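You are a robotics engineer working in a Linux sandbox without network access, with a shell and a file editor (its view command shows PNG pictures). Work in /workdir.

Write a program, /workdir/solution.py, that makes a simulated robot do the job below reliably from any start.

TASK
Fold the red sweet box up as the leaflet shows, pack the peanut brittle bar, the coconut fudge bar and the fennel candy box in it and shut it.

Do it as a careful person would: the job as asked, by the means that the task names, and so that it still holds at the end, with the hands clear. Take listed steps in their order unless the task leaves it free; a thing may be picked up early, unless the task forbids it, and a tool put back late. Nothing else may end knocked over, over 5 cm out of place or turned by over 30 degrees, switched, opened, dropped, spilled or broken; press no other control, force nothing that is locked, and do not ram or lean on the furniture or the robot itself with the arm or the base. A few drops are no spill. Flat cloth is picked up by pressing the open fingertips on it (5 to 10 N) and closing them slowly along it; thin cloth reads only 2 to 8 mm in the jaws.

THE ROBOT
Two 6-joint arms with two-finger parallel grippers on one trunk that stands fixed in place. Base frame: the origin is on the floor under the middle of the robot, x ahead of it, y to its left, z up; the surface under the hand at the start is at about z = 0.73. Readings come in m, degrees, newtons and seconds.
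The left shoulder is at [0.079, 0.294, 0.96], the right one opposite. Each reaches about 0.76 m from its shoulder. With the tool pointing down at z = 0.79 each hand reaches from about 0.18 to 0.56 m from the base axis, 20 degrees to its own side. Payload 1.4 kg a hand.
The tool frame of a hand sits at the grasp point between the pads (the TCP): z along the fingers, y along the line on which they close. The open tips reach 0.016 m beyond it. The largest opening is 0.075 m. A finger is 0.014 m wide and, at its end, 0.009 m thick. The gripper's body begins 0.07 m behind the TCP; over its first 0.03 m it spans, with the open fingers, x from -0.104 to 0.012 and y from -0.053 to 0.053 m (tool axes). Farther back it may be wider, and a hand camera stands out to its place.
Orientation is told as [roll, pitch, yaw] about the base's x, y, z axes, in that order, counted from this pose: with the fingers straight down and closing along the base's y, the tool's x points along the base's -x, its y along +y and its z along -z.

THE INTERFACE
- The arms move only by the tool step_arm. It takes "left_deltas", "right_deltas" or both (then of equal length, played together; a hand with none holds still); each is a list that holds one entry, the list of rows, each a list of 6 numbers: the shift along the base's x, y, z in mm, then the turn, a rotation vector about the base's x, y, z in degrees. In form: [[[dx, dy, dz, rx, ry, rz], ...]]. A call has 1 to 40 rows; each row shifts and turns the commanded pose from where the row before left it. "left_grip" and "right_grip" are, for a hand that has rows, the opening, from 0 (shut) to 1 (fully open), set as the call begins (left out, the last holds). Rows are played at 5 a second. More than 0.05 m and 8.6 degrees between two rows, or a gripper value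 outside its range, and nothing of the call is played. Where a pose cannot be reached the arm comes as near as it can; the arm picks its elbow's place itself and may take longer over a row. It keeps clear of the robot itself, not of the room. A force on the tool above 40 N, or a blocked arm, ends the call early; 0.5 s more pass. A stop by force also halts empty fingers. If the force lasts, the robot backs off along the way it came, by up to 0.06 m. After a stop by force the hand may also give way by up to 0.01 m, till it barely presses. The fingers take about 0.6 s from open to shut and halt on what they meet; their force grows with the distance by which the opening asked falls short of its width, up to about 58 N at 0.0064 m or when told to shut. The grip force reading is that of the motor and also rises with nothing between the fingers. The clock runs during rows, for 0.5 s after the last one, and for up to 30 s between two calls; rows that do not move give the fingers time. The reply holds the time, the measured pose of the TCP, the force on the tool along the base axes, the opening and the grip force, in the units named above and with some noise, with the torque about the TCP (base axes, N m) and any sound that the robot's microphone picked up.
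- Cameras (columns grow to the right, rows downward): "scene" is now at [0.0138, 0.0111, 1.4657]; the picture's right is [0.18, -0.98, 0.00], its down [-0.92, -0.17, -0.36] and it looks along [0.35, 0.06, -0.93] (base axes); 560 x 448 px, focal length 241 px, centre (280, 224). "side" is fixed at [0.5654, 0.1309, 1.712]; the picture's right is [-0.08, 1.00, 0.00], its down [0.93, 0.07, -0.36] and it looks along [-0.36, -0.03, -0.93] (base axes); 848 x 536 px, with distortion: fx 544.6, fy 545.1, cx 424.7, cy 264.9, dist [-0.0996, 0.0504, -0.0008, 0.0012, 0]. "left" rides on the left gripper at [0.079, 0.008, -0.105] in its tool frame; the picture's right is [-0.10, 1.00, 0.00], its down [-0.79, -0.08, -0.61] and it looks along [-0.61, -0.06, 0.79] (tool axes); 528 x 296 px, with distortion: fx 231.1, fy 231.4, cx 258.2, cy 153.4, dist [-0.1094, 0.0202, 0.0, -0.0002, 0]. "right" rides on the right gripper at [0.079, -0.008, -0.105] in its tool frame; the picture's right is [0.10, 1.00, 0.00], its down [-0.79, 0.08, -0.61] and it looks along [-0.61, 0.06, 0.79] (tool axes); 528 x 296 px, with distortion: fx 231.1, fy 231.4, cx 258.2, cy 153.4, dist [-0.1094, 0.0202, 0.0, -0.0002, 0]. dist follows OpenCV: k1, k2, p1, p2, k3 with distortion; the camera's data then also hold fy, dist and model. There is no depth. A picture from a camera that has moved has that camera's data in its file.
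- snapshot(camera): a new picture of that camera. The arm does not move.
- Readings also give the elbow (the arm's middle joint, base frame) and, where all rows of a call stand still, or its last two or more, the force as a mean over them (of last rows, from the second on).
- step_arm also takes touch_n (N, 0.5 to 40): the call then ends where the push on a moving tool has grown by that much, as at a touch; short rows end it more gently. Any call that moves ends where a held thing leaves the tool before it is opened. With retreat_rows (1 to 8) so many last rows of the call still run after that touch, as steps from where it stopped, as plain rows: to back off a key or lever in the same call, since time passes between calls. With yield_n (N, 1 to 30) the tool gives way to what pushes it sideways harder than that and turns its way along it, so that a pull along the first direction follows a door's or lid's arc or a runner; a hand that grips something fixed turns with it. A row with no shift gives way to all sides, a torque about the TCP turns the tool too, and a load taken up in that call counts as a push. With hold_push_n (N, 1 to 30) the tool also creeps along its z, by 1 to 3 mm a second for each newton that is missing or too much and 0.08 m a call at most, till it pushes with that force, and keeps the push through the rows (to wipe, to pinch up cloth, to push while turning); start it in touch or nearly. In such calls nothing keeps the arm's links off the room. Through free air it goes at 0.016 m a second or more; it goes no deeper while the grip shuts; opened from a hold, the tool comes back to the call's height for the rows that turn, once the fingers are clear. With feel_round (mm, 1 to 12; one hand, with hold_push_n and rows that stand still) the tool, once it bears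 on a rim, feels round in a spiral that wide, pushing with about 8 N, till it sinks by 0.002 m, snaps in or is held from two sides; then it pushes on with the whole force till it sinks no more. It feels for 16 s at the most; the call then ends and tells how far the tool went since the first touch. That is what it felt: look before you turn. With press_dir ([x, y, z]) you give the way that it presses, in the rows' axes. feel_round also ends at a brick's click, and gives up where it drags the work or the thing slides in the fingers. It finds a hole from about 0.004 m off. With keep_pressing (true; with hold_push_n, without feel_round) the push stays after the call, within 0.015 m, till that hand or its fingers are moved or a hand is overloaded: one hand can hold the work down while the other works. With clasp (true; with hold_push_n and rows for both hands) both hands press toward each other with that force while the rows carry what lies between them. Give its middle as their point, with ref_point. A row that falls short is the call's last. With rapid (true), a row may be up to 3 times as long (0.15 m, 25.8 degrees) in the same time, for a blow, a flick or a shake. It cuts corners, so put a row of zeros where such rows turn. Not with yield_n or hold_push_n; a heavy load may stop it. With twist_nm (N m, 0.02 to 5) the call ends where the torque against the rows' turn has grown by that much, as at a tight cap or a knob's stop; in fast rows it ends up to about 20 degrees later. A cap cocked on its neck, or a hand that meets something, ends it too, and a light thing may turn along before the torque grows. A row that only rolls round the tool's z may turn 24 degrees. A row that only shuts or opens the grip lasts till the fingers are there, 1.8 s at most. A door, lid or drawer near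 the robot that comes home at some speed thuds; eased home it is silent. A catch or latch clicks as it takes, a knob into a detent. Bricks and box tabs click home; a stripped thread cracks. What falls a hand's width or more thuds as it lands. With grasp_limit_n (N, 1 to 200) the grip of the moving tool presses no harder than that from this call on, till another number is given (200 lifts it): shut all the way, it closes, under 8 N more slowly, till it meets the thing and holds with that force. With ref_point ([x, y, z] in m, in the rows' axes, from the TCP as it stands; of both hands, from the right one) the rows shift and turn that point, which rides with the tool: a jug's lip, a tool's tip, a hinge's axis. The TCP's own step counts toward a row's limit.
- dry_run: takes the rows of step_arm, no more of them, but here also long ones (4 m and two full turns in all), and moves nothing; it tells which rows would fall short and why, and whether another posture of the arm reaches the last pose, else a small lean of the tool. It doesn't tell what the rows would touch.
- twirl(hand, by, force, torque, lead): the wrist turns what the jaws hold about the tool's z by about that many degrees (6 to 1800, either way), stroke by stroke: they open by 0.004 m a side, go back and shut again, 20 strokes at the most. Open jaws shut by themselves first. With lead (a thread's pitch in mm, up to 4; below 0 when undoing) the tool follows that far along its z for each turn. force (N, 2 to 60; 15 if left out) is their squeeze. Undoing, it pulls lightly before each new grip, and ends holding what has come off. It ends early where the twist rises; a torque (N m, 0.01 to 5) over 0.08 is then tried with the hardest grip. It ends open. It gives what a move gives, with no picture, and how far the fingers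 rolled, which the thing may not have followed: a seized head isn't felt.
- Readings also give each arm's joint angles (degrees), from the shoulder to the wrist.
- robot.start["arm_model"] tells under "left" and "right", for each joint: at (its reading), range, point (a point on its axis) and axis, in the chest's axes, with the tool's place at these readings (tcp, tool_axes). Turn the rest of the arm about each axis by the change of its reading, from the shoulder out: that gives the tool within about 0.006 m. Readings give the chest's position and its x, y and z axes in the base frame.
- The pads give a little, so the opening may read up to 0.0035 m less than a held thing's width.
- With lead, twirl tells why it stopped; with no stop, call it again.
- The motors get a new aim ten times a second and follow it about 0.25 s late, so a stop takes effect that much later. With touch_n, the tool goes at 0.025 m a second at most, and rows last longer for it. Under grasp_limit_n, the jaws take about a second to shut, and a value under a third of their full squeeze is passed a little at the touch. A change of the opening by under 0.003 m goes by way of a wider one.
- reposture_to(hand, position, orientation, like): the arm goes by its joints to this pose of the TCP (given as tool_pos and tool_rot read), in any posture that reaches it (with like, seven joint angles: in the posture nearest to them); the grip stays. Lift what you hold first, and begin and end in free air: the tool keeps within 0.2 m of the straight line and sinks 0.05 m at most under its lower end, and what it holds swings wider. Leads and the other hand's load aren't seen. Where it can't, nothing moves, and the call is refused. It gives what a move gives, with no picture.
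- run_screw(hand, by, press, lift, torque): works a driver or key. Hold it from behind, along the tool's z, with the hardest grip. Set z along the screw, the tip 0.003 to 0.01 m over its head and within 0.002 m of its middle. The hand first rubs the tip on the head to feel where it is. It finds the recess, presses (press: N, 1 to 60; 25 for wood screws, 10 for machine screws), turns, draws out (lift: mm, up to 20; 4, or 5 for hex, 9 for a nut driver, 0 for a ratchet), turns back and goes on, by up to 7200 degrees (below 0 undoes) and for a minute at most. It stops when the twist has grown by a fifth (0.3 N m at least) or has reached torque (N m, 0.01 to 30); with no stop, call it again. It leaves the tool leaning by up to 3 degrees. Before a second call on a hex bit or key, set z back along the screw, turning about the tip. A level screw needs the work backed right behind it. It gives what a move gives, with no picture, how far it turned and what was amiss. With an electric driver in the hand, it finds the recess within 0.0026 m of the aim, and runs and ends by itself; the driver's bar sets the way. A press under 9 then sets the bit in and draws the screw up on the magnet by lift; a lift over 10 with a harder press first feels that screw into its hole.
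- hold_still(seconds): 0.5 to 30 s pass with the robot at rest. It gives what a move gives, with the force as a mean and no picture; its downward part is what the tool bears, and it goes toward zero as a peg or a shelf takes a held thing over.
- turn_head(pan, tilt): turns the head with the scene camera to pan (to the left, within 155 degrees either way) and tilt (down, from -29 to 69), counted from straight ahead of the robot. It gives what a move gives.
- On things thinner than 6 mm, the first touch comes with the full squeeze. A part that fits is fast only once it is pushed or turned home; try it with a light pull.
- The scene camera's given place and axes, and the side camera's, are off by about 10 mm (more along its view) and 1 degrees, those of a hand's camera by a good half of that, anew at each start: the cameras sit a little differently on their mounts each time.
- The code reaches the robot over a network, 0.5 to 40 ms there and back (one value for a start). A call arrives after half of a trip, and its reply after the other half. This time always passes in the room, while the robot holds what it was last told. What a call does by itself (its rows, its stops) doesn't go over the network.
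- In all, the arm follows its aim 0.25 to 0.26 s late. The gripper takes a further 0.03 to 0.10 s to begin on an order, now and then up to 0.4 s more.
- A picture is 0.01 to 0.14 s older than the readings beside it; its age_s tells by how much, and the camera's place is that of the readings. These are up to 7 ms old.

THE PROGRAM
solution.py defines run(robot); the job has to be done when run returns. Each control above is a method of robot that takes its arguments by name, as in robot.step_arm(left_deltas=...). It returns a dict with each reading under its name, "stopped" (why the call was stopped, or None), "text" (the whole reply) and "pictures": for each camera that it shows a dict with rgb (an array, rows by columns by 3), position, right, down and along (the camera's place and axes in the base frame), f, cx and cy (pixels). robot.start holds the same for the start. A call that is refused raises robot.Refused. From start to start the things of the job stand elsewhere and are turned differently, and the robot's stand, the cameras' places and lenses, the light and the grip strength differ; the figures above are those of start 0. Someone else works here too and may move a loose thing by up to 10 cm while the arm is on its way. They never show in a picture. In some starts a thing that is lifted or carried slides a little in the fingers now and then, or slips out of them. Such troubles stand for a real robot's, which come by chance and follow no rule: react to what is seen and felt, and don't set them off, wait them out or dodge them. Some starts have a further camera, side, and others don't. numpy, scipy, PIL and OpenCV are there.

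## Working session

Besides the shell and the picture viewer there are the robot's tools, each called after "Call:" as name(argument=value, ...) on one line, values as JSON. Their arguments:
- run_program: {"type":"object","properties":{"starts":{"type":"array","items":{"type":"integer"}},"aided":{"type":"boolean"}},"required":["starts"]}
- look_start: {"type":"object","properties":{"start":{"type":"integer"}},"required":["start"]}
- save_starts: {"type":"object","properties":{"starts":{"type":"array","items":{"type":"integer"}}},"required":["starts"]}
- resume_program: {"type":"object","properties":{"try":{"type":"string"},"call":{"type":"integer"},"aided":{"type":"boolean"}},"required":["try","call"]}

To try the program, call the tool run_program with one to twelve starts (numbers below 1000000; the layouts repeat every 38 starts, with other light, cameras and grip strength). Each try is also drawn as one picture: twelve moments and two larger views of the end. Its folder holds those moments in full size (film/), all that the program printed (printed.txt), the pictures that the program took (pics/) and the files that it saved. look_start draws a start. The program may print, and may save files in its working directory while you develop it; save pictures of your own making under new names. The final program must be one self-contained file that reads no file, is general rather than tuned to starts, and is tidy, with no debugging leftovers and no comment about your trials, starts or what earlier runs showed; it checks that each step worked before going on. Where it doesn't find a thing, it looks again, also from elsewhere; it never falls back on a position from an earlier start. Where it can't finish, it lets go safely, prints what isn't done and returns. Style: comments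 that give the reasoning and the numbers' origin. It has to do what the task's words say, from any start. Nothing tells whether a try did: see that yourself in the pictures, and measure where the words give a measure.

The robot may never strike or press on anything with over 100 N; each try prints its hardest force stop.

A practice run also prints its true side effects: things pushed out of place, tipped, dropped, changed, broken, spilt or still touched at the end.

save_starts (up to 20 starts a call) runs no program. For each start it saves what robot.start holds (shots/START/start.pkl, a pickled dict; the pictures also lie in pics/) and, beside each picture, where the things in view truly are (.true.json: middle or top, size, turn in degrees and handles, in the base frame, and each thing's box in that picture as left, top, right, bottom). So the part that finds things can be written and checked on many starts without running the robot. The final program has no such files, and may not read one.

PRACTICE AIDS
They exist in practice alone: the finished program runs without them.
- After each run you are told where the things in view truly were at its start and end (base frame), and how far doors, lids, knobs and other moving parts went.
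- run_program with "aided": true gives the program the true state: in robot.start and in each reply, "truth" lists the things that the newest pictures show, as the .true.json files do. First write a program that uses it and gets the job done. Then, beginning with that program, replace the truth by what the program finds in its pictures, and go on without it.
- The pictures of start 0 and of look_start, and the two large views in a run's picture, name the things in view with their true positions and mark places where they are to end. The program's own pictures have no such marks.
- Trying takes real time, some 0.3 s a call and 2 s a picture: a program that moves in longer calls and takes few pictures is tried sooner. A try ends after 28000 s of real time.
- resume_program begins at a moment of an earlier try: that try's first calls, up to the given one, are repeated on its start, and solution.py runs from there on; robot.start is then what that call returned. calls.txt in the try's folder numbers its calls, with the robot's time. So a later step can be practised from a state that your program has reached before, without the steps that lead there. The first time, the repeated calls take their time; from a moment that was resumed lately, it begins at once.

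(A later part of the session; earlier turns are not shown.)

```bash
cd /workdir && cat src/80_fold.py src/90_run.py
```

```text
# ---------------------------------------------------------------------------------------------------- folding

# A crease springs back to about 0.6 x (the greatest angle that it has had - 11), a little less after a short hold.
# So whatever has to stand upright by itself is folded to 150 or more and held there.

FINE_FINGER = finger_points(2, 56)
CORNER = np.array([6, 0, 16.])      # the edge of the fingertips that is lowest when the hand leans toward its camera


def touch(name, angles, spot, turn, width=0):
    """The pose with these axes in which a fingertip over a spot of a panel just touches its outside.

    With open jaws, it is the finger at +y that touches.
    """
    pose = panel(name, angles)
    point = fingertip(width)
    fingers = FINE_FINGER + Y * width / 2 if width else np.vstack([FINE_FINGER, FINE_FINGER * (1, -1, 1)])
    flat = (fingers - point) @ turn[:3, :3].T @ pose[:3, :3] + (*spot, 0)
    over = SHEET.read(OUTSIDE[NAMES.index(name)], flat) <= 0
    return at(put(pose, np.array([*spot, -flat[over, 2].max()])), turn, point)


def fingertip(width):
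    return TIP + Y * (width / 2 + 4.5) if width else TIP


def keyed(keys, value):
    """Interpolate in a table whose first column rises."""
    first, *others = np.transpose(keys)
    return [np.interp(value, first, column) for column in others]


class Straddle:
    """Lifts a panel that lies flat. One finger stands against its edge, the other presses on its crease; they squeeze
    the panel between them and tilt it up about the crease. It then stays high enough for a finger to get under it."""

    def __init__(self, edge, out, turn, tilt):
        self.edge, self.out, self.turn, self.tilt = np.array([*edge, 0.]), out, turn, tilt
        self.sign = np.sign(turn[:3, 1] @ out)              # which finger is the outer one
        self.outer = np.array([5, self.sign * OPEN / 2, 16])

    def leaning(self, angle):
        return screw(twist(np.cross(self.out, Z)), angle) @ self.turn

    def inner(self, width):
        return np.array([5, -self.sign * (width / 2 + 9), 16])

    def poses(self):
        first = at(self.edge + 4 * self.out, self.leaning(-6), self.outer)
        return [first, moved(first, 30 * Z), at(self.edge - 68 * self.out, self.leaning(self.tilt), self.inner(55))]

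    def play(self, hand):
        first, out = self.poses()[0], self.out
        hand.approach(moved(first, 30 * Z), OPEN)
        hand.job.fresh = False
        hand.move(moved(first, np.outer([8, 2], Z)), step=6)
        hand.move(first, force=.5, point=self.outer)
        hand.move(moved(first, -5 * out), force=-.5 * (Z + out), point=self.outer, step=3)
        hand.move(at(self.edge - out, self.leaning(-2.5), self.outer), force=14, point=(5, -10 * self.sign, 16))
        hand.move(grip=0, squeeze=9, wait=5)
        if hand.width < 55:                                 # the outer finger slid over the edge
            hand.move(backed(hand.there(), 8), force=0, grip=OPEN, step=8)
            hand.move(backed(hand.there(), 40), step=20)
            return
        inner = self.inner(hand.width)
        foot = put(hand.here(), inner) * (1, 1, 0) + CARD * Z
        hand.move(at(foot, self.leaning(-2.5), inner), force=18, point=inner, grip=0, squeeze=17)
        tilts = np.r_[0, np.linspace(4, self.tilt, 8)]
        hand.move(at(foot + np.outer(tilts, out) / 10, self.leaning(tilts), inner))
        if hand.width > 48:
            hand.job.wait(2)
        foot += 8 * out
        hand.move(at(foot + 6 * Z, self.leaning(self.tilt), inner), force=0, grip=OPEN, step=8)
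        hand.move(at(foot + np.outer([8, 8, 50], Z), self.leaning([self.tilt - 15, 10, 0]), inner))


def scoop_poses(grip, angle, length, reach):
    """The way into the pinch grip(angle, reach) of a panel at this angle, the lower finger passing under its edge."""
    aim = max(angle, 45)
    pose = grip(aim, reach + 4)
    below = -pose[:3, 1] * np.sign(pose[2, 1])
    first = moved(pose, below * max(length * sin(aim - angle) - 18, 0))
    return [backed(first, 34), first, pose, grip(aim, reach)]


def scoop(hand, poses):
    hand.approach(poses[0], 50)
    hand.job.fresh = False
    hand.move(poses[1], step=12)
    hand.move(*poses[2:], grip=18, step=4)
    shut_jaws(hand)


def release(hand, width, distance):
    hand.move(grip=width, wait=2)
    hand.move(backed(hand.there(), distance))


# ---- leaflet step 2: the front and back walls

def front_pinch(angle, reach=44):
    return pinch('front', {'front': angle}, (-35, -59 - reach), rx(90) @ tilted(15, 0, 90))


def back_pinch(angle, reach=39):
    """The back wall is taken by its ear. Past 140 the ears' lower edges jam on the side panels unless they bend back."""
    angles = {'back': angle, 'back ear': np.interp(angle, (100, 145), (0, -23))}
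    return pinch('back ear', angles, (127, 59 + reach), rx(-90) @ tilted(22, 0, -90))


def overfolding_place(hand, wall, grip):
    """Where the hand can fold a wall right over; None if sweets had to be set aside for it first."""
    job, needs = hand.job, {hand: [grip(angle) for angle in (90, 120, 156)]}
    place, _ = best_place(job, [needs], job.angles | {wall: 90})
    return None if make_way(job, lying(*way_to(job, place).T), needs) else place


def overfold(hand, grip, start, place, end, force, point):
    """Fold a long wall over and bring it back upright. The table bears the push, so the box needs no holding."""
    bend(hand, grip, start, 90, 5)
    reach = put(hand.here(), TIP)[2] - CARD / 2             # how deep the jaws really hold
    if hand.other.holding:
        hand.other.retreat()                                # the lid is about to swing over that hand
        hand.other.park()
    hand.move(force=3)
    carry(hand, place, 3)
    bend(hand, partial(grip, reach=reach), 90, 120, 5)
    bend(hand, partial(grip, reach=reach), 120, end, force, point)
    hand.job.wait(12)
    bend(hand, partial(grip, reach=reach), end, 88, 0)
    release(hand, 24, 50)


def fold_front(job):
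    angle = job.angles['front']
    lift = Straddle((job.rng.uniform(18, 26), -59 - 65 * cos(angle)), -Y, rz(5) @ tilted(15, 0, 90), 48)
    poses = scoop_poses(front_pinch, max(angle, 18), 67, 44) + [front_pinch(90)]
    hand = lay_out(job, poses + (lift.poses() if angle < 18 else [])) if angle < 60 else arrange(job, poses)
    if hand and angle < 18:
        lift.play(hand)
        hand.expect({'front': 24})
    elif hand and (place := overfolding_place(hand, 'front', front_pinch)) is not None:
        scoop(hand, scoop_poses(front_pinch, job.angles['front'], 67, 44))
        job.expect({'front': 88, 'front ear': -20, 'left front ear': -20}, {'front': 65, 'front ear': 0, 'left front ear': 0})
        overfold(hand, front_pinch, max(angle, 45), place, 155, 7, TIP)


def fold_back(job):
    def lift(angle):
        """The back wall's only free edge is that of its ear, in the notch beside the lid's wing."""
        return Straddle((117, 59 + 61 * cos(angle)), Y, rz(-10.7) @ tilted(10, 0, 90), 48)

    angle = job.angles['back']
    poses = scoop_poses(back_pinch, max(angle, 18), 57, 39) + [back_pinch(90)] + (lift(angle).poses() if angle < 17 else [])
    hand = arrange(job, poses, held=angle < 60)
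    angle, place = job.angles['back'], overfolding_place(hand, 'back', back_pinch)
    if place is not None and angle < 17:
        lift(angle).play(hand)
        hand.expect({'back': 20 if angle > 8 else 13, 'back ear': 7})
    elif place is not None:
        scoop(hand, scoop_poses(back_pinch, angle, 57, 39))
        job.expect({'back': 88, 'back ear': -9, 'left back ear': -9}, {'back': 65})
        overfold(hand, back_pinch, max(angle, 45), place, 156, 9, 45 * Z)       # the push acts at the ear's crease


# ---- step 3: the ears

# The hand's lean, pitch and yaw at each angle of the ear: it keeps clear of the other panels.
EAR_KEYS = {'back': [(-15, 50, 0, 15), (10, 50, 0, 15), (35, 50, 20, 15), (60, 50, 30, 15), (85, 40, 38, 15),
                     (110, 24, 38, 15), (130, 20, 38, 12), (175, 20, 38, 4)],
            'front': [(-15, 30, 0, -55), (10, 30, 0, -55), (60, 12, 3, -55), (110, 20, 10, -55), (175, 20, 0, -55)]}


def fold_ear(job, side, wall):
    """A fingertip sweeps the ear round. It pushes low and far out, or the wall would lean instead."""
    name, end = wall + ' ear', 1 if wall == 'back' else -1

    def pose_at(angle):
        return touch(name, {wall: job.angles[wall], name: angle}, (137, 75 * end), tilted(*keyed(EAR_KEYS[wall], angle)))

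    poses = [moved(pose_at(-15), (45, 0, 35)), moved(pose_at(70), (60, 0, 30))]
    hand = arrange(job, poses + [pose_at(angle) for angle in (-15, 10, 35, 60, 85, 110, 152)], [side], held=True)
    start = min(hand.angles[name] - 15, 60)
    hand.approach(moved(pose_at(start), (45, 0, 35)), 0)
    hand.expect({name: 92})
    hand.move(pose_at(start), step=15)
    for angle in ramp(start, 152, 5):
        poses = [pose_at(part) for part in ramp(angle - (152 - start) / 5, angle, 3)]
        hand.move(*poses, force=-1.6 * vector(sin(angle), end * cos(angle), 0))
    job.wait(4)
    hand.move(*[pose_at(angle) for angle in ramp(152, 110, 4)], force=0)
    hand.move(pose_at(85), moved(pose_at(70), [(0, 0, 0), (20, 0, 5), (60, 0, 30)]))


def straighten_back(job, side):
    """Folding the ears pushes the back wall out, which lifts its ears into the way of the side walls. Pull it up by the lid."""
    def pose_at(back, lid):
        return pinch('lid', {'back': back, 'lid': lid}, (68, 205), rx(-90) @ tilted(62, 0, 90))

    start = job.angles['back'], job.angles['lid']
    hand = arrange(job, [backed(pose_at(*start), 95), pose_at(*start), pose_at(95, 5)], [side], held=True)
    start = job.angles['back'], job.angles['lid']
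    hand.approach(backed(pose_at(*start), 95), 40)
    hand.expect({'back': 87, 'lid': 0})
    hand.move(pose_at(*start), step=15)
    shut_jaws(hand)
    bend(hand, pose_at, start, (95, 5), -2 * Y)
    job.wait(3)
    bend(hand, pose_at, (95, 5), (88, 0), 0)
    release(hand, 40, 95)


# ---- steps 4 and 5: the double side walls

def side_angles(outer, top, inner):
    return {'outer': outer, 'top': top, 'inner': inner}


ROLLED, SPRUNG = side_angles(90, 81, 99), side_angles(52, 45, 68)       # a side wall locked, and one that sprang open again


def side_pinch(total, reach=40, outer=0):
    rest = (total - outer) / 2
    return pinch('inner', side_angles(outer, rest, rest), (165.1 + reach, 0), tilted(90, 30))


def top_pinch(outer, top, depth=160):
    """So deep a pinch that the jaws hold the narrow top strip, and its outer crease bends."""
    return pinch('top', side_angles(outer, top, 0), (depth, -8), tilted(90, 22), CORNER)


def crease_side(job, side):
    """Raise the outer wall, and fold the top crease: it is stiffer than the inner one and would stay flat in the roll."""
    def lift(total):
        return Straddle((165 + 63.4 * cos(total), job.rng.uniform(-20, -10)), X, rz(-5) @ tilted(0, 25), 44)

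    def measure():
        return [job.angles[on_side(name, side)] for name in ('outer', 'top', 'inner')]

    poses = scoop_poses(side_pinch, 15, 66, 40) + [side_pinch(104, outer=92), top_pinch(50, 0), top_pinch(10, 95)]
    hand = arrange(job, poses + lift(0).poses(), [side], held=True)
    outer, total = measure()[0], sum(measure())
    if total < 13:
        lift(total).play(hand)
        return hand.expect({'outer': outer, 'inner': 22})
    scoop(hand, scoop_poses(lambda angle, reach: side_pinch(angle, reach, outer), total, 66, 40))
    hand.expect(side_angles(49, 47, 6), side_angles(45, 2, 10))

    def pose_at(outer, total):
        return side_pinch(total, outer=outer)

    bend(hand, pose_at, (outer, max(total, 45)), (92, 104), -X)
    job.wait(3)
    bend(hand, pose_at, (92, 104), (50, 70), 0)
    hand.move(grip=30, wait=2)
    hand.move(top_pinch(47, 14, 200), top_pinch(47, 10, 175), top_pinch(47, 8), step=10)
    hand.move(top_pinch(47, 3), grip=10)
    shut_jaws(hand)
    last = 47, 3
    for angles, push, seconds in (((35, 35), 4, 0), ((10, 95), 6, 6), ((60, 45), 0, 0), ((91, 15), -2, 6), ((55, 50), 0, 0)):
        bend(hand, top_pinch, last, angles, push * vector(sin(angles[0]), 0, -cos(angles[0])))
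        last = angles
        if seconds:
            job.wait(seconds)
    hand.move(grip=34, wait=2)
    hand.move(moved(backed(hand.there(), 80), [(-8, 0, 0), (70, 0, 10)]))


def cage(outer, top, inner):
    """The pose and opening with one fingertip on the outer wall and one on the inner wall, over the top."""
    angles = side_angles(outer, top, inner)
    low = put(panel('outer', angles), vector(122.3, -8, 0))
    highs = put(panel('inner', angles), vector(165.1 + np.arange(15, 40), -8, 0))
    high = highs[np.abs(norm(highs - low) - 72).argmin()]
    width = min(norm(high - low), 72)
    lean = min(atan2(high[2] - low[2], low[0] - high[0]), 70)
    return at(high, tilted(lean, 25), CORNER + Y * width / 2), width


def astride(height, width=9):
    """The jaws upright astride the double wall, the outer pad on its outside."""
    return at((94.8, -8, height), tilted(0, 25), CORNER - Y * width / 2)


def roll_side(job, side):
    """The jaws roll the inner wall over the ears, squeeze the two walls together and press the tabs into their slots."""
    poses = [cage(50, 43, 13)[0], cage(90, 43, 13)[0], cage(91, 77, 62)[0], astride(22)]
    hand = arrange(job, poses + [backed(poses[0], 57)], [side], held=True)
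    outer, top, inner = (hand.angles[name] for name in ('outer', 'top', 'inner'))
    start = backed(cage(outer, top + 3, inner + 2)[0], 12)
    hand.approach(backed(start, 45), 72)
    hand.expect(ROLLED, SPRUNG)
    hand.move(start, step=15)
    for part, push in zip(np.split(ramp(outer, 90, 8), 2), (3, 6)):
        poses, widths = zip(*[cage(angle, top + 3, inner + 2) for angle in part])
        hand.move(*poses, force=-push * X, point=CORNER - Y * 36, step=8, turn=4)
    for total, angle, push in ((170, 62, 6), (190, 70, 5), (210, 74, 4), (230, 77, 3)):
        if total > 90 + top + inner or total == 230:
            pose, width = cage(91, angle, total - 91 - angle)
            hand.move(pose, grip=width, force=vector(-push, 0, -2), point=CORNER - Y * width / 2, step=6, turn=4)
    press_tabs(hand)


def press_tabs(hand):
    # The tabs drag on the floor for the last degrees, which takes the full squeeze, low down.
    job = hand.job
    hand.move(astride(22, 34), grip=34, force=vector(-2, 0, -4), step=4, wait=2)
    hand.move(astride(22, 22), grip=22, force=-2 * X, wait=2)
    hand.move(astride(22), grip=0, force=0, wait=5)
    if hand.width < 12:
        # A hard squeeze holds the inner wall up by friction; under a light one it can be pushed down.
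        hand.move(grip=0, squeeze=14, wait=4)
        for height, push in ((22, 12), (21, 18), (19, 22)):
            if not tabs_clicked(job):
                hand.move(astride(height), force=push, step=2, wait=2)
    hand.move(force=0)
    hand.move(grip=30, wait=3)
    hand.move(backed(hand.there(), 75), step=15)


def press_side(job, side):
    """For a side wall that stands rolled up, but is only wedged."""
    hand = arrange(job, [backed(astride(22, 34), 75), astride(22)], [side], held=True)
    hand.approach(backed(astride(22, 34), 75), 34)
    hand.expect(ROLLED, SPRUNG)
    hand.move(backed(astride(22, 34), 15), step=12)
    press_tabs(hand)


def tabs_clicked(job):
    return job.clicks >= 2 * len(job.locked) + 2


def rolled_up(job, side):
    angles = job.hands[side].angles
    return angles['outer'] > 82 and angles['outer'] + angles['top'] + angles['inner'] > 255


def fold_side(job, side):
    angles = job.hands[side].angles
    if rolled_up(job, side):
        step = press_side
    elif angles['outer'] < 30 or angles['top'] + angles['inner'] < 35:
        step = crease_side
    elif angles['back'] < 84.5 and job.done[-2:] != [straighten_back] * 2 and (angles['back'] < 81 or job.done[-1:] != [straighten_back]):
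        step = straighten_back
    else:
        step = roll_side
    step(job, side)
    job.done.append(step)


def side_locked(job, side):
    """A side wall is locked when both its tabs have clicked, or when it stays rolled up though pressed twice more."""
    if side not in job.locked and rolled_up(job, side) and (tabs_clicked(job) or job.done[-2:] == [press_side] * 2):
        job.locked.append(side)
        job.clicks, job.done = 2 * len(job.locked), []
        job.angles |= {on_side(name, side): angle for name, angle in (ROLLED | {'front ear': 90, 'back ear': 90}).items()}
    return side in job.locked


# ---- steps 6 and 7: wings, flap and lid

def fold_wing(job, side):
    """One finger sweeps the wing round from behind; the jaws then squeeze it flat on the lid."""
    def turn():
        return rx(job.angles['back'] - 90) @ tilted(62, 0, 90)

    def pose_at(angle):
        # At first the push bends the lid forward with the wing.
        angles = {'back': job.angles['back'] + 4 * max(cos(angle), 0), 'lid': 8 * cos(max(angle, 0)), 'wing': angle}
        return touch('wing', angles, (128, 181), turn(), 55)

    def squeezing():
        return at(put(panel('lid', {'back': job.angles['back']}), vector(42, 181, 5)), turn())

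    poses = [moved(backed(pose_at(-30), 40), 30 * X), pose_at(-30), pose_at(50), pose_at(135), squeezing()]
    hand = arrange(job, poses, [side], held=True)
    start = min(hand.angles['wing'] - 30, 20)
    hand.approach(moved(backed(pose_at(start), 40), 30 * X), 55)
    hand.expect({'wing': 100})
    hand.move(pose_at(start), step=15)
    push = 4
    for end in (20, 50, 90, 135):
        direction = -vector(sin(end), cos(end), 0)
        hand.move(*map(pose_at, ramp(start, end, 4)), force=push * direction, point=fingertip(55), step=12)
        start, push = end, hand.insist(fingertip(55), direction)
    hand.move(squeezing(), force=0, grip=0, wait=4)
    job.wait(4)
    hand.move(grip=60, wait=2)
    hand.move(moved(hand.there(), (75, -10, 0)), step=15)
    hand.move(backed(hand.there(), 40))


def fold_flap(job):
    def pose_at(lid, flap):
        return pinch('flap', {'back': job.angles['back'], 'lid': lid, 'flap': flap}, (0, 271.5), rx(-90) @ tilted(35, 0, 90))

    hand = arrange(job, [moved(backed(pose_at(0, 0), 40), 25 * Z), pose_at(0, 0), pose_at(-6, 88)] + shutting_poses())
    start = job.angles['lid'], job.angles['flap']
    hand.approach(moved(backed(pose_at(*start), 40), 25 * Z), 40)
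    hand.expect({'flap': 47, 'lid': 0})
    hand.move(backed(pose_at(*start), 30), pose_at(*start), step=15)
    shut_jaws(hand)
    hand.move(force=6)
    bend(hand, pose_at, start, (-6, 88), 6)
    job.wait(3)
    bend(hand, pose_at, (-6, 88), (0, 48), 0)
    release(hand, 34, 55)


def on_flap(back, lid, flap, reach):
    return put(panel('flap', {'back': back, 'lid': lid, 'flap': flap}), vector(0, 238.5 + reach, 0))


def roof(lid, reach, pitch):
    """The pose and opening with the fingertips on the roof that the lid makes with the flap, folded to 114."""
    front, across, top = on_flap(90, lid, 114, reach), vector(0, cos(pitch), sin(pitch)), panel('lid', {'back': 90, 'lid': lid})
    width = (top[:3, 3] - front) @ top[:3, 2] / (across @ top[:3, 2])
    return at(front + across * width / 2, rx(pitch) @ tilted(35, 0, 90), CORNER), width


def shutting_poses():
    first = at(on_flap(90, 0, 47, 33), tilted(35, 0, 90), CORNER + 27 * Y)
    return [moved(first, 50 * Z), first, roof(36, 42, 0)[0], roof(66, 39, 14)[0], pressing_pose(10)]


def pressing_pose(y):
    return at((0, y, 68), tilted(35, 0, 90), CORNER - Y * OPEN / 2)


def tuck_lid(job):
    """One finger bends the flap under the lid, and the two keep it so while they lower the lid. So the flap's tip
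    comes down inside the front wall; then the rear finger presses the lid home."""
    hand = arrange(job, shutting_poses())
    back, lid, flap = (job.angles[name] for name in ('back', 'lid', 'flap'))

    def pose_at(more, flap, width, reach=33):
        return at(on_flap(back, lid + more, flap, reach), tilted(35, 0, 90), CORNER + Y * width / 2)

    hand.approach(moved(pose_at(0, flap, 54), (0, -1, 53)), 54)
    hand.expect({'lid': 90, 'flap': 88})
    hand.move(moved(pose_at(0, flap, 54), (0, 4, 8)), step=15)
    hand.move(pose_at(2, max(flap, 65), 54), pose_at(6, 92, 54), force=5, point=CORNER + 27 * Y, step=10)
    hand.move(pose_at(8, 97, 40, 38), grip=40, wait=1)
    pose, width = roof(lid + 12, 42, 0)
    hand.move(pose, force=vector(0, 2.5, -6), point=CORNER, step=6, wait=3)
    for angle, reach, pitch in ((25, 42, 0), (36, 42, 0), (46, 42, 5), (56, 41, 10), (66, 39, 14)):
        if angle > lid + 16:
            pose, width = roof(angle, reach, pitch)
            hand.move(pose, grip=width, force=vector(0, 1.5, -6), point=CORNER, step=8)
    for _ in range(5):
        short = put(hand.here(), CORNER + Y * width / 2)[2] - 72       # lower, the flap is well inside the front wall
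        if short < 2:
            break
        hand.move(moved(hand.there(), -min(short + 2, 8) * Z), step=4)
    rear, open_rear = CORNER - Y * hand.width / 2, CORNER - Y * OPEN / 2
    spot = put(hand.here(), rear)
    hand.move(at(spot, rx(4) @ tilted(35, 0, 90), rear), force=4, point=open_rear, step=4)
    hand.move(at(spot, tilted(35, 0, 90), open_rear), grip=OPEN, step=4)
    press_home(hand, spot[1] - 6)


def press_home(hand, y):
    hand.move(pressing_pose(y), force=7, point=CORNER - Y * OPEN / 2, step=5)
    hand.insist(CORNER - Y * OPEN / 2, -Z, 12)
    hand.job.wait(8)
    hand.move(force=0)
    hand.move(moved(hand.there(), (0, -5, 70)), step=15)


def shut_lid(job):
    if job.angles['lid'] < 62:
        return tuck_lid(job)
    hand = arrange(job, [pressing_pose(-10), moved(pressing_pose(-10), 60 * Z)])
    hand.approach(moved(pressing_pose(-10), 60 * Z), OPEN)
    hand.expect({'lid': 90, 'flap': 88})
    press_home(hand, -10)
# ---------------------------------------------------------------------------------------------------- the job

def stages(job):
    """The job in the leaflet's order: what to reach, how to tell that it is reached, the step, and how often to try it."""
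    def past(name, angle, side=RIGHT):
        return lambda: job.angles[on_side(name, side)] > angle

    yield 'raise the front wall', past('front', 80), partial(fold_front, job), 24
    yield 'raise the back wall', past('back', 84), partial(fold_back, job), 10
    for side, wall in ((RIGHT, 'back'), (RIGHT, 'front'), (LEFT, 'back'), (LEFT, 'front')):
        yield f'fold in the {wall} ears', past(wall + ' ear', 75, side), partial(fold_ear, job, side, wall), 5
    for side in (LEFT, RIGHT):
        yield 'lock the side walls', partial(side_locked, job, side), partial(fold_side, job, side), 16
    for name in SWEETS:
        yield f'pack the {name}', partial(job.packed.__contains__, name), partial(pack, job, name), 8
    for side in (RIGHT, LEFT):
        yield "fold in the lid's wings", past('wing', 88, side), partial(fold_wing, job, side), 5
    yield 'fold the tuck flap', past('flap', 35), partial(fold_flap, job), 5
    yield 'shut the lid', past('lid', 86), partial(shut_lid, job), 6


def persist(job, reached, step, tries):
    """Look, and take the step again, until its aim is reached. Tells whether it was."""
    for attempt in range(tries + 1):
        try:
            if job.tints:
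                job.look()
            if reached():
                return True
            if attempt < tries:
                step()
        except Trouble as trouble:
            print('trouble:', trouble)
            job.recover()
    return False


def run(robot):
    job = Job(robot)
    todo = [('find the blank and the sweets', lambda: job.fresh, job.survey, 3), *stages(job)]
    while todo and persist(job, *todo[0][1:]):
        todo.pop(0)
    job.recover()
    print('Not done: ' + ', '.join(dict.fromkeys(stage[0] for stage in todo)) if todo else 'The box is packed and shut.')
```

```bash
cd /workdir && cat src/50_sight.py
```

```text
# ---------------------------------------------------------------------------------------------------- pictures

# Only the hand cameras are used: they are the ones that can be tied to the fingertips.
FOCAL, CENTRE, SIZE = 232, np.array([320, 184]), (640, 368)         # the pictures are redrawn without distortion


def camera_pose(picture):
    left, _, right = np.linalg.svd([picture['right'], picture['down'], picture['along']])
    return frame(*(left @ right), 1000 * np.array(picture['position']) - TABLE * Z)


def project(camera, points):
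    local = (points - camera[:3, 3]) @ camera[:3, :3]
    return FOCAL * local[..., :2] / np.maximum(local[..., 2:], 10) + CENTRE


def look_up(image, pixels):
    return image[np.clip(pixels[..., 1] + .5, 0, SIZE[1] - 1).astype(int),
                 np.clip(pixels[..., 0] + .5, 0, SIZE[0] - 1).astype(int)]


def blend(image, pixels):
    return cv2.remap(image, pixels.astype(np.float32), None, cv2.INTER_LINEAR, borderMode=cv2.BORDER_REPLICATE)


def disc(radius):
    return cv2.getStructuringElement(cv2.MORPH_ELLIPSE, (2 * radius + 1, 2 * radius + 1))


def grown(mask, radius):
    return (cv2.dilate if radius > 0 else cv2.erode)(mask.astype(np.uint8), disc(abs(radius))) > 0


def shadow(camera, *parts):
    """The pixels that convex sets of points cover."""
    mask = np.zeros(SIZE[::-1], np.uint8)
    for points in parts:
        points = points[(points - camera[:3, 3]) @ camera[:3, 2] > 10]
        if len(points) > 2:
            cv2.fillConvexPoly(mask, cv2.convexHull(np.rint(8 * project(camera, points)).astype(np.int32)), 1, shift=3)
    return mask > 0


class View:
    """A picture from a hand, with the state of the arms when it was taken."""

    def __init__(self, hand, picture):
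        self.side, self.joints, self.lag, self.width = hand.side, hand.joints, hand.joints - hand.commanded, hand.width
        lens = np.array([[picture['f'], 0, picture['cx'] - .5], [0, picture['fy'], picture['cy'] - .5], [0, 0, 1]])
        ideal = np.array([[FOCAL, 0, CENTRE[0]], [0, FOCAL, CENTRE[1]], [0, 0, 1.]])
        source = cv2.initUndistortRectifyMap(lens, np.array(picture['dist'], float), None, ideal, SIZE, cv2.CV_32FC2)[0]
        self.rgb = cv2.remap(picture['rgb'], source, None, cv2.INTER_CUBIC, borderMode=cv2.BORDER_REPLICATE)
        self.border = ((source < 2) | (source > np.array(picture['rgb'].shape[1::-1]) - 3)).any(-1)
        self.border[[0, -1]] = self.border[:, [0, -1]] = True
        self.other = hand.other.bulk()
        self.develop()
        self.settle(hand)

    def develop(self):
        red, green, _ = np.moveaxis(self.rgb.astype(np.float32), -1, 0)
        self.redness = red - 1.1 * green                    # about nought on the table, the fingers and white paper
        self.card = cv2.blur(red - 1.8 * green, (3, 3)) > 4         # the orange and pink wrappers are paler than this

    def settle(self, hand):
        """Work out where the camera was and what the robot hid, from the hand's present calibration."""
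        self.camera = hand.true(self.joints, self.lag)[0] @ hand.mount
        own = shadow(hand.mount, *hand_parts(self.width)[:3], hand.load)
        self.blind = self.border | grown(own, 3) | grown(shadow(self.camera, *self.other), 4)

    def sees(self, points):
        return ~look_up(self.blind, project(self.camera, points))


def find_edges(image, camera, points, across, reach, floor):
    """How far (in pixels) along each direction the image falls off most sharply, and by what share of its level."""
    steps = np.arange(-reach - 3, reach + 3.1, .5)
    pixel = norm(points - camera[:3, 3]) / FOCAL
    profile = blend(image, project(camera, points[:, None] + across[:, None] * np.outer(pixel, steps)[..., None]))
    drop, steps = profile[:, 2:-6] - profile[:, 6:-2], steps[4:-4]
    share = drop / np.maximum(profile[:, :-8], floor)
    best = (share * np.exp(-(steps / reach) ** 2 / 2)).argmax(1)
    offset = steps[best]
    for _ in range(3):              # the edge is at the middle of the fall
        weight = np.maximum(drop, 1e-3) ** 3 * np.exp(-((steps - offset[:, None]) / 1.6) ** 4)
        offset = weight @ steps / weight.sum(1)
    return offset, share[np.arange(len(best)), best]


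def robust_step(effects, misses, noise, scale, state, spread):
    """The change of a state that best explains the misses, with Cauchy weights and a prior of nought; its covariance."""
    effects, change = effects * spread, np.zeros(len(state))
    for _ in range(5):
        weights = 1 / noise ** 2 / (1 + ((misses - effects @ change) / scale) ** 2)
        normal = effects.T @ (effects * weights[:, None]) + np.eye(len(state))
        change = np.linalg.solve(normal, effects.T @ (weights * misses) - state / spread)
    return change * spread, inv(normal) * np.outer(spread, spread)


def facing(along, sight, outward):
    """Unit vectors square to an edge and to the line of sight, on the outward side."""
    across = unit(np.cross(along, sight))
    return across * np.where(dot(across, outward) < 0, -1, 1)[:, None]


def twist_effects(points, across, centre):
    """How far a shift (mm) and a turn about the centre (degrees) move the points across their edges."""
    return np.hstack([across, np.cross(points - centre, across) * DEG])


def fit_mount(hand, views):
    """The camera's place in the tool frame, from the outlines of the open fingers. Its given place is 5 mm off."""
    outer = [(4.2, 3.3, 15), (6.4, 6.8, -14), (6, 19.1, -42)]       # ridges of the finger at +y, from its pad's plane
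    inner = [(2, .1, 15.1), (-5.2, -.3, 14), (-18.7, 0, 0), (-30.4, .8, -13), (-52.2, 2.1, -38)]
    rows = []
    for side in (1, -1):
        for ridge, outward in ((outer, side), (inner, -side)):
            ridge = (np.array(ridge) + Y * OPEN / 2) * (1, side, 1)
            for a, b in zip(ridge, ridge[1:]):
                count = int(norm(b - a) / 2.5)
                rows += [(a + (b - a) * (i + .5) / count, b - a, Y * outward) for i in range(count)]
    points, along, outward = np.swapaxes(rows, 0, 1)
    across = facing(along, hand.mount[:3, 3] - points, outward)
    dark = -cv2.GaussianBlur(np.mean([np.sqrt(view.rgb + np.float32(4)).sum(-1) for view in views], 0), (0, 0), .8)

    trials = vector(*np.mgrid[-15:16, -15:16, -18:19:3]).reshape(-1, 3) @ hand.mount[:3, :3].T
    inside, outside = (blend(dark, project(hand.mount, points + gap * across + trials[:, None])) for gap in (-.7, .7))
    state = np.r_[trials[np.sqrt(np.maximum(inside - outside, 0)).sum(1).argmax()], 0, 0, 0]
    for reach in (4, 3, 2.5):
        mount = inv(nudge(state)) @ hand.mount
        offset, fall = find_edges(dark, mount, points, across, reach, 1)
        pixel, good = norm(points - mount[:3, 3]) / FOCAL, fall > .6
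        effects = twist_effects(points, across, 0) / pixel[:, None]
        state += robust_step(effects[good], offset[good], .6, .5, state, np.array([6, 6, 6, .45, .45, .45]))[0]
    return inv(nudge(state)) @ hand.mount


# ---------------------------------------------------------------------------------------------------- seeing the box

EDGE_POINTS, EDGE_NORMALS, EDGE_PANELS = edge_samples(6)
# A cut edge shows the card's pale core, so it can be seen against other panels as well.
EDGE_IS_CUT = np.min([SHEET.read(outside, EDGE_POINTS + 2 * EDGE_NORMALS) for outside in OUTSIDE], 0) > 0


def card_hits(eye, targets, poses):
    """For each panel and ray: where the ray meets it (0 at the eye, 1 at the ray's target), or infinity."""
    start, flat = put(inv(poses), eye)[:, None], put(inv(poses), targets)
    along = (CARD / 2 - start[..., 2]) / ((flat - start)[..., 2] + 1e-9)
    spots = start + along[..., None] * (flat - start)
    inside = np.array([SHEET.read(outside, spot) < 0 for outside, spot in zip(OUTSIDE, spots)])
    return np.where(inside & (along > 0), along, np.inf)


def visible_edges(camera, poses):
    """Points of the edges that a picture should show, the way out across each, their panels, and whether card lies behind."""
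    own, eye = poses[EDGE_PANELS], camera[:3, 3]
    points = dot(own[:, :3, :3], EDGE_POINTS[:, None]) + own[:, :3, 3]
    up, outward, sight = own[:, :3, 2], dot(own[:, :3, :3], EDGE_NORMALS[:, None]), eye - points
    points = points + up * np.sign(dot(up, sight))[:, None] * CARD / 2
    across, distance = facing(np.cross(up, outward), sight, outward), norm(sight)
    pixel = distance[:, None] / FOCAL
    within = card_hits(eye, points - 1.5 * pixel * across, poses)
    beyond = card_hits(eye, points + (1 + 2 * pixel) * across, poses)
    covered = np.isfinite(within).any(0)
    within[EDGE_PANELS, np.arange(len(points))] = np.inf
    in_front = np.minimum(within, beyond).min(0) > 1 - 5 / distance
    core_shows = EDGE_IS_CUT & (CARD * dot(outward, unit(sight)) > .8 * pixel[:, 0])
    backed_by_card = np.isfinite(beyond).any(0)
    good = covered & in_front & (~backed_by_card | core_shows | (EDGE_IS_CUT & (beyond.min(0) > 1 + 12 / distance)))
    return points[good], across[good], EDGE_PANELS[good], backed_by_card[good]


def crease_effects(poses, points, across, panels):
    """How far a degree at each crease moves the points across their edges."""
    turns = poses @ CREASES @ inv(poses)
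    return dot(put(turns, points), across).T * RIDES_ON[panels] * DEG


def stray_share(views, poses):
    """The share of the box's silhouette in which the views show no red."""
    models = [shadow(view.camera, *map(put, poses, OUTLINES)) & ~view.blind for view in views]
    return sum(grown(model & ~view.card, -2).sum() for model, view in zip(models, views)) / (np.sum(models) + 1)


class Fit:
    """The box's pose and fold angles that best fit the edges in some views, near a guess with the given spreads."""

    def __init__(self, views, box, angles, box_spread, angle_spread=0, slack=(.8, .15), reaches=(10, 6, 4, 2.5, 2)):
        count = len(NAMES)
        # The state: a nudge of the box, the changes of the angles, and a small nudge for each view's own error.
        spread = np.r_[box_spread, angle_spread + np.zeros(count), np.tile(np.repeat(slack, 3), len(views))] + 1e-4
        state, self.guess = np.zeros(len(spread)), angles
        for reach in reaches:
            self.update(box, angles, state)
            rows = [np.zeros((0, len(state) + 3))]
            for number, view in enumerate(views):
                own = slice(6 + count + 6 * number, 12 + count + 6 * number)
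                poses = self.nudged(self.box, state[own]) @ frames(self.angles)
                points, across, panels, on_red = visible_edges(view.camera, poses)
                pixel = norm(points - view.camera[:3, 3]) / FOCAL
                seen = view.sees(points + 2 * pixel[:, None] * across) & view.sees(points - 2 * pixel[:, None] * across)
                if seen.any():
                    points, across, panels, pixel = points[seen], across[seen], panels[seen], pixel[seen]
                    offset, fall = find_edges(view.redness, view.camera, points, across, reach, 25)
                    inward, rise = find_edges(view.redness, view.camera, points, -across, reach, 25)
                    rising = on_red[seen] & (fall < .2) & (rise > fall)      # a shaded panel before a lit one
                    offset, fall = np.where(rising, -inward, offset), np.where(rising, rise, fall)
                    effects = np.zeros((len(points), len(state)))
                    effects[:, :6] = effects[:, own] = twist_effects(points, across, self.box[:3, 3])
                    effects[:, 6:6 + count] = crease_effects(poses, points, across, panels)
                    good = (fall > .15) & view.sees(points + (offset * pixel)[:, None] * across)
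                    rows.append(np.c_[effects, offset * pixel, pixel, good])
            rows = np.vstack(rows)
            effects, misses, pixel, good = rows[:, :-3], rows[:, -3], rows[:, -2], rows[:, -1] > 0
            # Neighbouring points err alike, so each counts as no better than a pixel and a millimetre.
            change, self.covariance = robust_step(effects[good], misses[good], pixel[good] + 1, pixel[good] * reach / 4,
                                                  state, spread)
            state += change
        self.update(box, angles, state)
        matched = good & (np.abs(misses - effects @ change) < .6 * pixel + .7)
        self.matched, self.share = matched.sum(), matched.sum() / max(len(rows), 1)
        self.doubt = np.sqrt(np.diag(self.covariance))[:6 + count]
        telling = (effects[:, 6:6 + count] / pixel[:, None]) ** 2
        self.support = dict(zip(NAMES, matched @ telling / (telling.sum(0) + .05)))     # the same share for each crease
        self.stray = stray_share(views, self.box @ frames(self.angles))
        self.score = self.matched - (~matched).sum() / 3 - 1500 * self.stray
        self.sound = self.share > .62 and self.stray < .015 and self.matched > 50 * len(views)

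    @staticmethod
    def nudged(box, step):
        return moved(nudge(np.r_[0, 0, 0, step[3:]]) @ moved(box, -box[:3, 3]), box[:3, 3] + step[:3])

    def update(self, box, angles, state):
        self.box = self.nudged(box, state[:6])
        self.angles = {name: angles.get(name, 0) + change for name, change in zip(NAMES, state[6:])}


def search_box(views, angles, place, reach, turn):
    """Rough poses, within reach and turn of a place, at which the silhouette has red inside and none outside; best first."""
    images = [cv2.GaussianBlur(np.where(view.card, 1., -1) * ~view.blind, (0, 0), 2) for view in views]

    def scan(centre, step, count, yaws):
        offsets = step * vector(*np.mgrid[-count:count + 1, -count:count + 1], 0).reshape(-1, 3)
        for yaw in yaws:
            scores = 0
            for view, image in zip(views, images):
                points, across, _, on_red = visible_edges(view.camera, lying(*centre + Z * yaw) @ frames(angles))
                points, across = points[~on_red][::3] + offsets[:, None], across[~on_red][::3] * (2 + step / 1.5)
                scores = scores + sum(weight * look_up(image, project(view.camera, points + side * across)).sum(1)
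                                      for side, weight in ((-1, 1), (1, -.7)))
            yield scores.max(), *(centre + offsets[scores.argmax()] + Z * yaw)

    rough = np.array(list(scan(place, 14, int(reach / 14), np.arange(-turn, turn + 1, 8))))
    peaks = rough[(rough[:, 0] >= np.roll(rough[:, 0], 1)) & (rough[:, 0] >= np.roll(rough[:, 0], -1))]
    fine = [max(scan(peak[1:], 3.5, 5, np.arange(-8, 9, 2))) for peak in peaks[np.argsort(-peaks[:, 0])[:4]]]
    return [lying(*place) for _, *place in sorted(fine, reverse=True)]


# ---------------------------------------------------------------------------------------------------- table and sweets

FLOOR = Grid((-100, -800), (1000, 800), 4)
# Size and hue of the sweets, the longest first. Hue is the direction of the colour defined below.
SWEETS = {'peanut brittle bar': ((105, 42, 16), -52), 'coconut fudge bar': ((90, 44, 17), 22),
          'fennel candy box': ((70, 46, 18), -135)}


def colours(view, blur=3):
    """log(red / green) and log(blue / green): less the table's, that is free of shadows and colour casts."""
    logs = np.log(cv2.blur(view.rgb.astype(np.float32), (blur, blur)) + 2)
    return logs[..., [0, 2]] - logs[..., 1:2]


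def wrapper(name, view, tint):
    """The pixels that have the colour of a sweet's wrapper. Blur makes a colour paler, but keeps its hue."""
    colour = colours(view) - tint
    hue = wrap(atan2(colour[..., 1], colour[..., 0]) - SWEETS[name][1])
    return (np.abs(hue) < 32) & (norm(colour) > .2) & ~grown(view.card, 3) & ~view.blind


def on_floor(views, images, height=0):
    """The mean of the images over the views that see each cell of the table."""
    total, count = 0, 1e-3
    for view, image in zip(views, images):
        pixels = project(view.camera, FLOOR.points + Z * height)
        seen = ~look_up(view.blind, pixels) & (norm(FLOOR.points - view.camera[:3, 3]) < 700)
        total, count = total + seen * look_up(image, pixels), count + seen
    return total / count


def peaks_of(values, blur, count):
    """Places of the highest hills in a map of the table."""
    values = cv2.GaussianBlur(values, (0, 0), blur / FLOOR.cell)
    tops = (values == cv2.dilate(values, disc(5))) & (values > .3 * values.max())
    return FLOOR.points[tops][np.argsort(-values[tops])[:count]]


def footprint(name, margin=0):
    length, width, _ = SWEETS[name][0]
    return vector([-1, 1, 1, -1], [-1, -1, 1, 1], 0) * (length / 2 + margin, width / 2 + margin, 0)


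def solid(name):
    return np.vstack([footprint(name), footprint(name) + Z * SWEETS[name][0][2]])


def sweet_distance(name, pose, points):
    size = np.array(SWEETS[name][0])
    return norm(np.maximum(np.abs(put(inv(pose), points) - Z * size / 2) - size / 2, 0))


def find_sweet(name, views, tints, base=0):
    """Where a sweet may lie, base mm over the table: pairs of a doubt in mm and a pose, the best first.

    The wrapper's colour runs round the label, so the hull of a patch of that colour is the sweet's silhouette.
    """
    (length, width, height), found = SWEETS[name][0], []
    ways = vector(cos(np.arange(0, 360, 10)), sin(np.arange(0, 360, 10))).T
    for view in views:
        eye, patches = view.camera[:3, 3], grown(grown(wrapper(name, view, tints[view.side]), 3), -3)
        for outline in cv2.findContours(patches.astype(np.uint8), cv2.RETR_EXTERNAL, cv2.CHAIN_APPROX_SIMPLE)[0]:
            hull = cv2.convexHull(outline)[:, 0]
            rays = unit(np.c_[(hull - CENTRE) / FOCAL, np.ones(len(hull))]) @ view.camera[:3, :3].T
            if rays[:, 2].max() > -.3:                      # too slanting a sight
                continue
            spots = eye + rays * (base + height / 2 - eye[2]) / rays[:, 2:]
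            centre, sides, yaw = cv2.minAreaRect(spots[:, :2].astype(np.float32))
            if not .6 < sides[0] * sides[1] / length / width < 3.5:
                continue
            pixel, extents = norm(spots.mean(0) - eye) / FOCAL, (hull @ ways).max(0)

            def misses(place):
                seen = project(view.camera, put(lying(*place), solid(name)) + base * Z)
                return pixel * ((seen @ ways).max(0) - extents)

            fit = min((least_squares(misses, (*centre, yaw + turn), loss='soft_l1', max_nfev=15) for turn in (0, 90)),
                      key=lambda fit: fit.cost)
            if np.abs(fit.fun).mean() < 2 + pixel:
                found.append((np.abs(fit.fun).mean() + 2 * pixel, moved(lying(*fit.x), base * Z)))
    return sorted(found, key=lambda option: option[0])


class Room:
    """Where the table is, and how far it is from there to anything that stands on it or behind it."""

    def __init__(self):
        self.free = 450 - norm(FLOOR.points)            # until it has been seen: nothing tall stands this near
        self.table = self.posts = self.free

    def survey(self, views, tints, outlines):
        """The outlines are those of the job's own things, which hide free table."""
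        bare = [norm(colours(view, 5) - tints[view.side]) < .07 for view in views]
        known = FLOOR.fill(*outlines)
        table = grown(grown((on_floor(views, bare) > .3) | grown(known, 3), 1), -3)
        pieces = cv2.connectedComponents(table.astype(np.uint8))[1]
        table = grown(pieces == np.bincount(pieces[known & table]).argmax(), 2)
        pieces = cv2.connectedComponents((~table).astype(np.uint8))[1]
        table |= np.bincount(pieces.ravel())[pieces] < 45           # specks under 3 cm across
        # The near edge is the longest straight piece of the rim by the robot. On this side of it there is nothing to hit.
        rim, normals = FLOOR.points[table & ~grown(table, -1) & ~grown(known, 5)], put(rz(np.arange(-70, 71)), X)
        steps = np.arange(100, 420, 2)
        votes = (np.abs((normals @ rim.T)[:, None] - steps[:, None]) < 6).sum(-1)
        turn, step = np.unravel_index(votes.argmax(), votes.shape)
        beyond = FLOOR.points @ normals[turn] - steps[step]
        robot = (np.abs(FLOOR.points) < (200, 460, 1)).all(-1)
        things = ~table & ~robot & ((beyond > 20) | (norm(FLOOR.points) > 590))
        self.table = -FLOOR.distance(table & (beyond > 0))
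        self.free = FLOOR.distance(things)
        self.posts = FLOOR.distance(things & ~grown(grown(things, -10), 16))

    def clearance(self, points):
        """Wide things are leaflets, which lean back. Slim ones stand upright, and count as 150 mm tall."""
        height = points[..., 2]
        shrink = 1 - .4 * height / np.maximum(norm(points[..., :2]), 200)
        return np.minimum(FLOOR.read(self.free, points * shrink[..., None]),
                          np.hypot(FLOOR.read(self.posts, points), np.maximum(height - 150, 0)))
```

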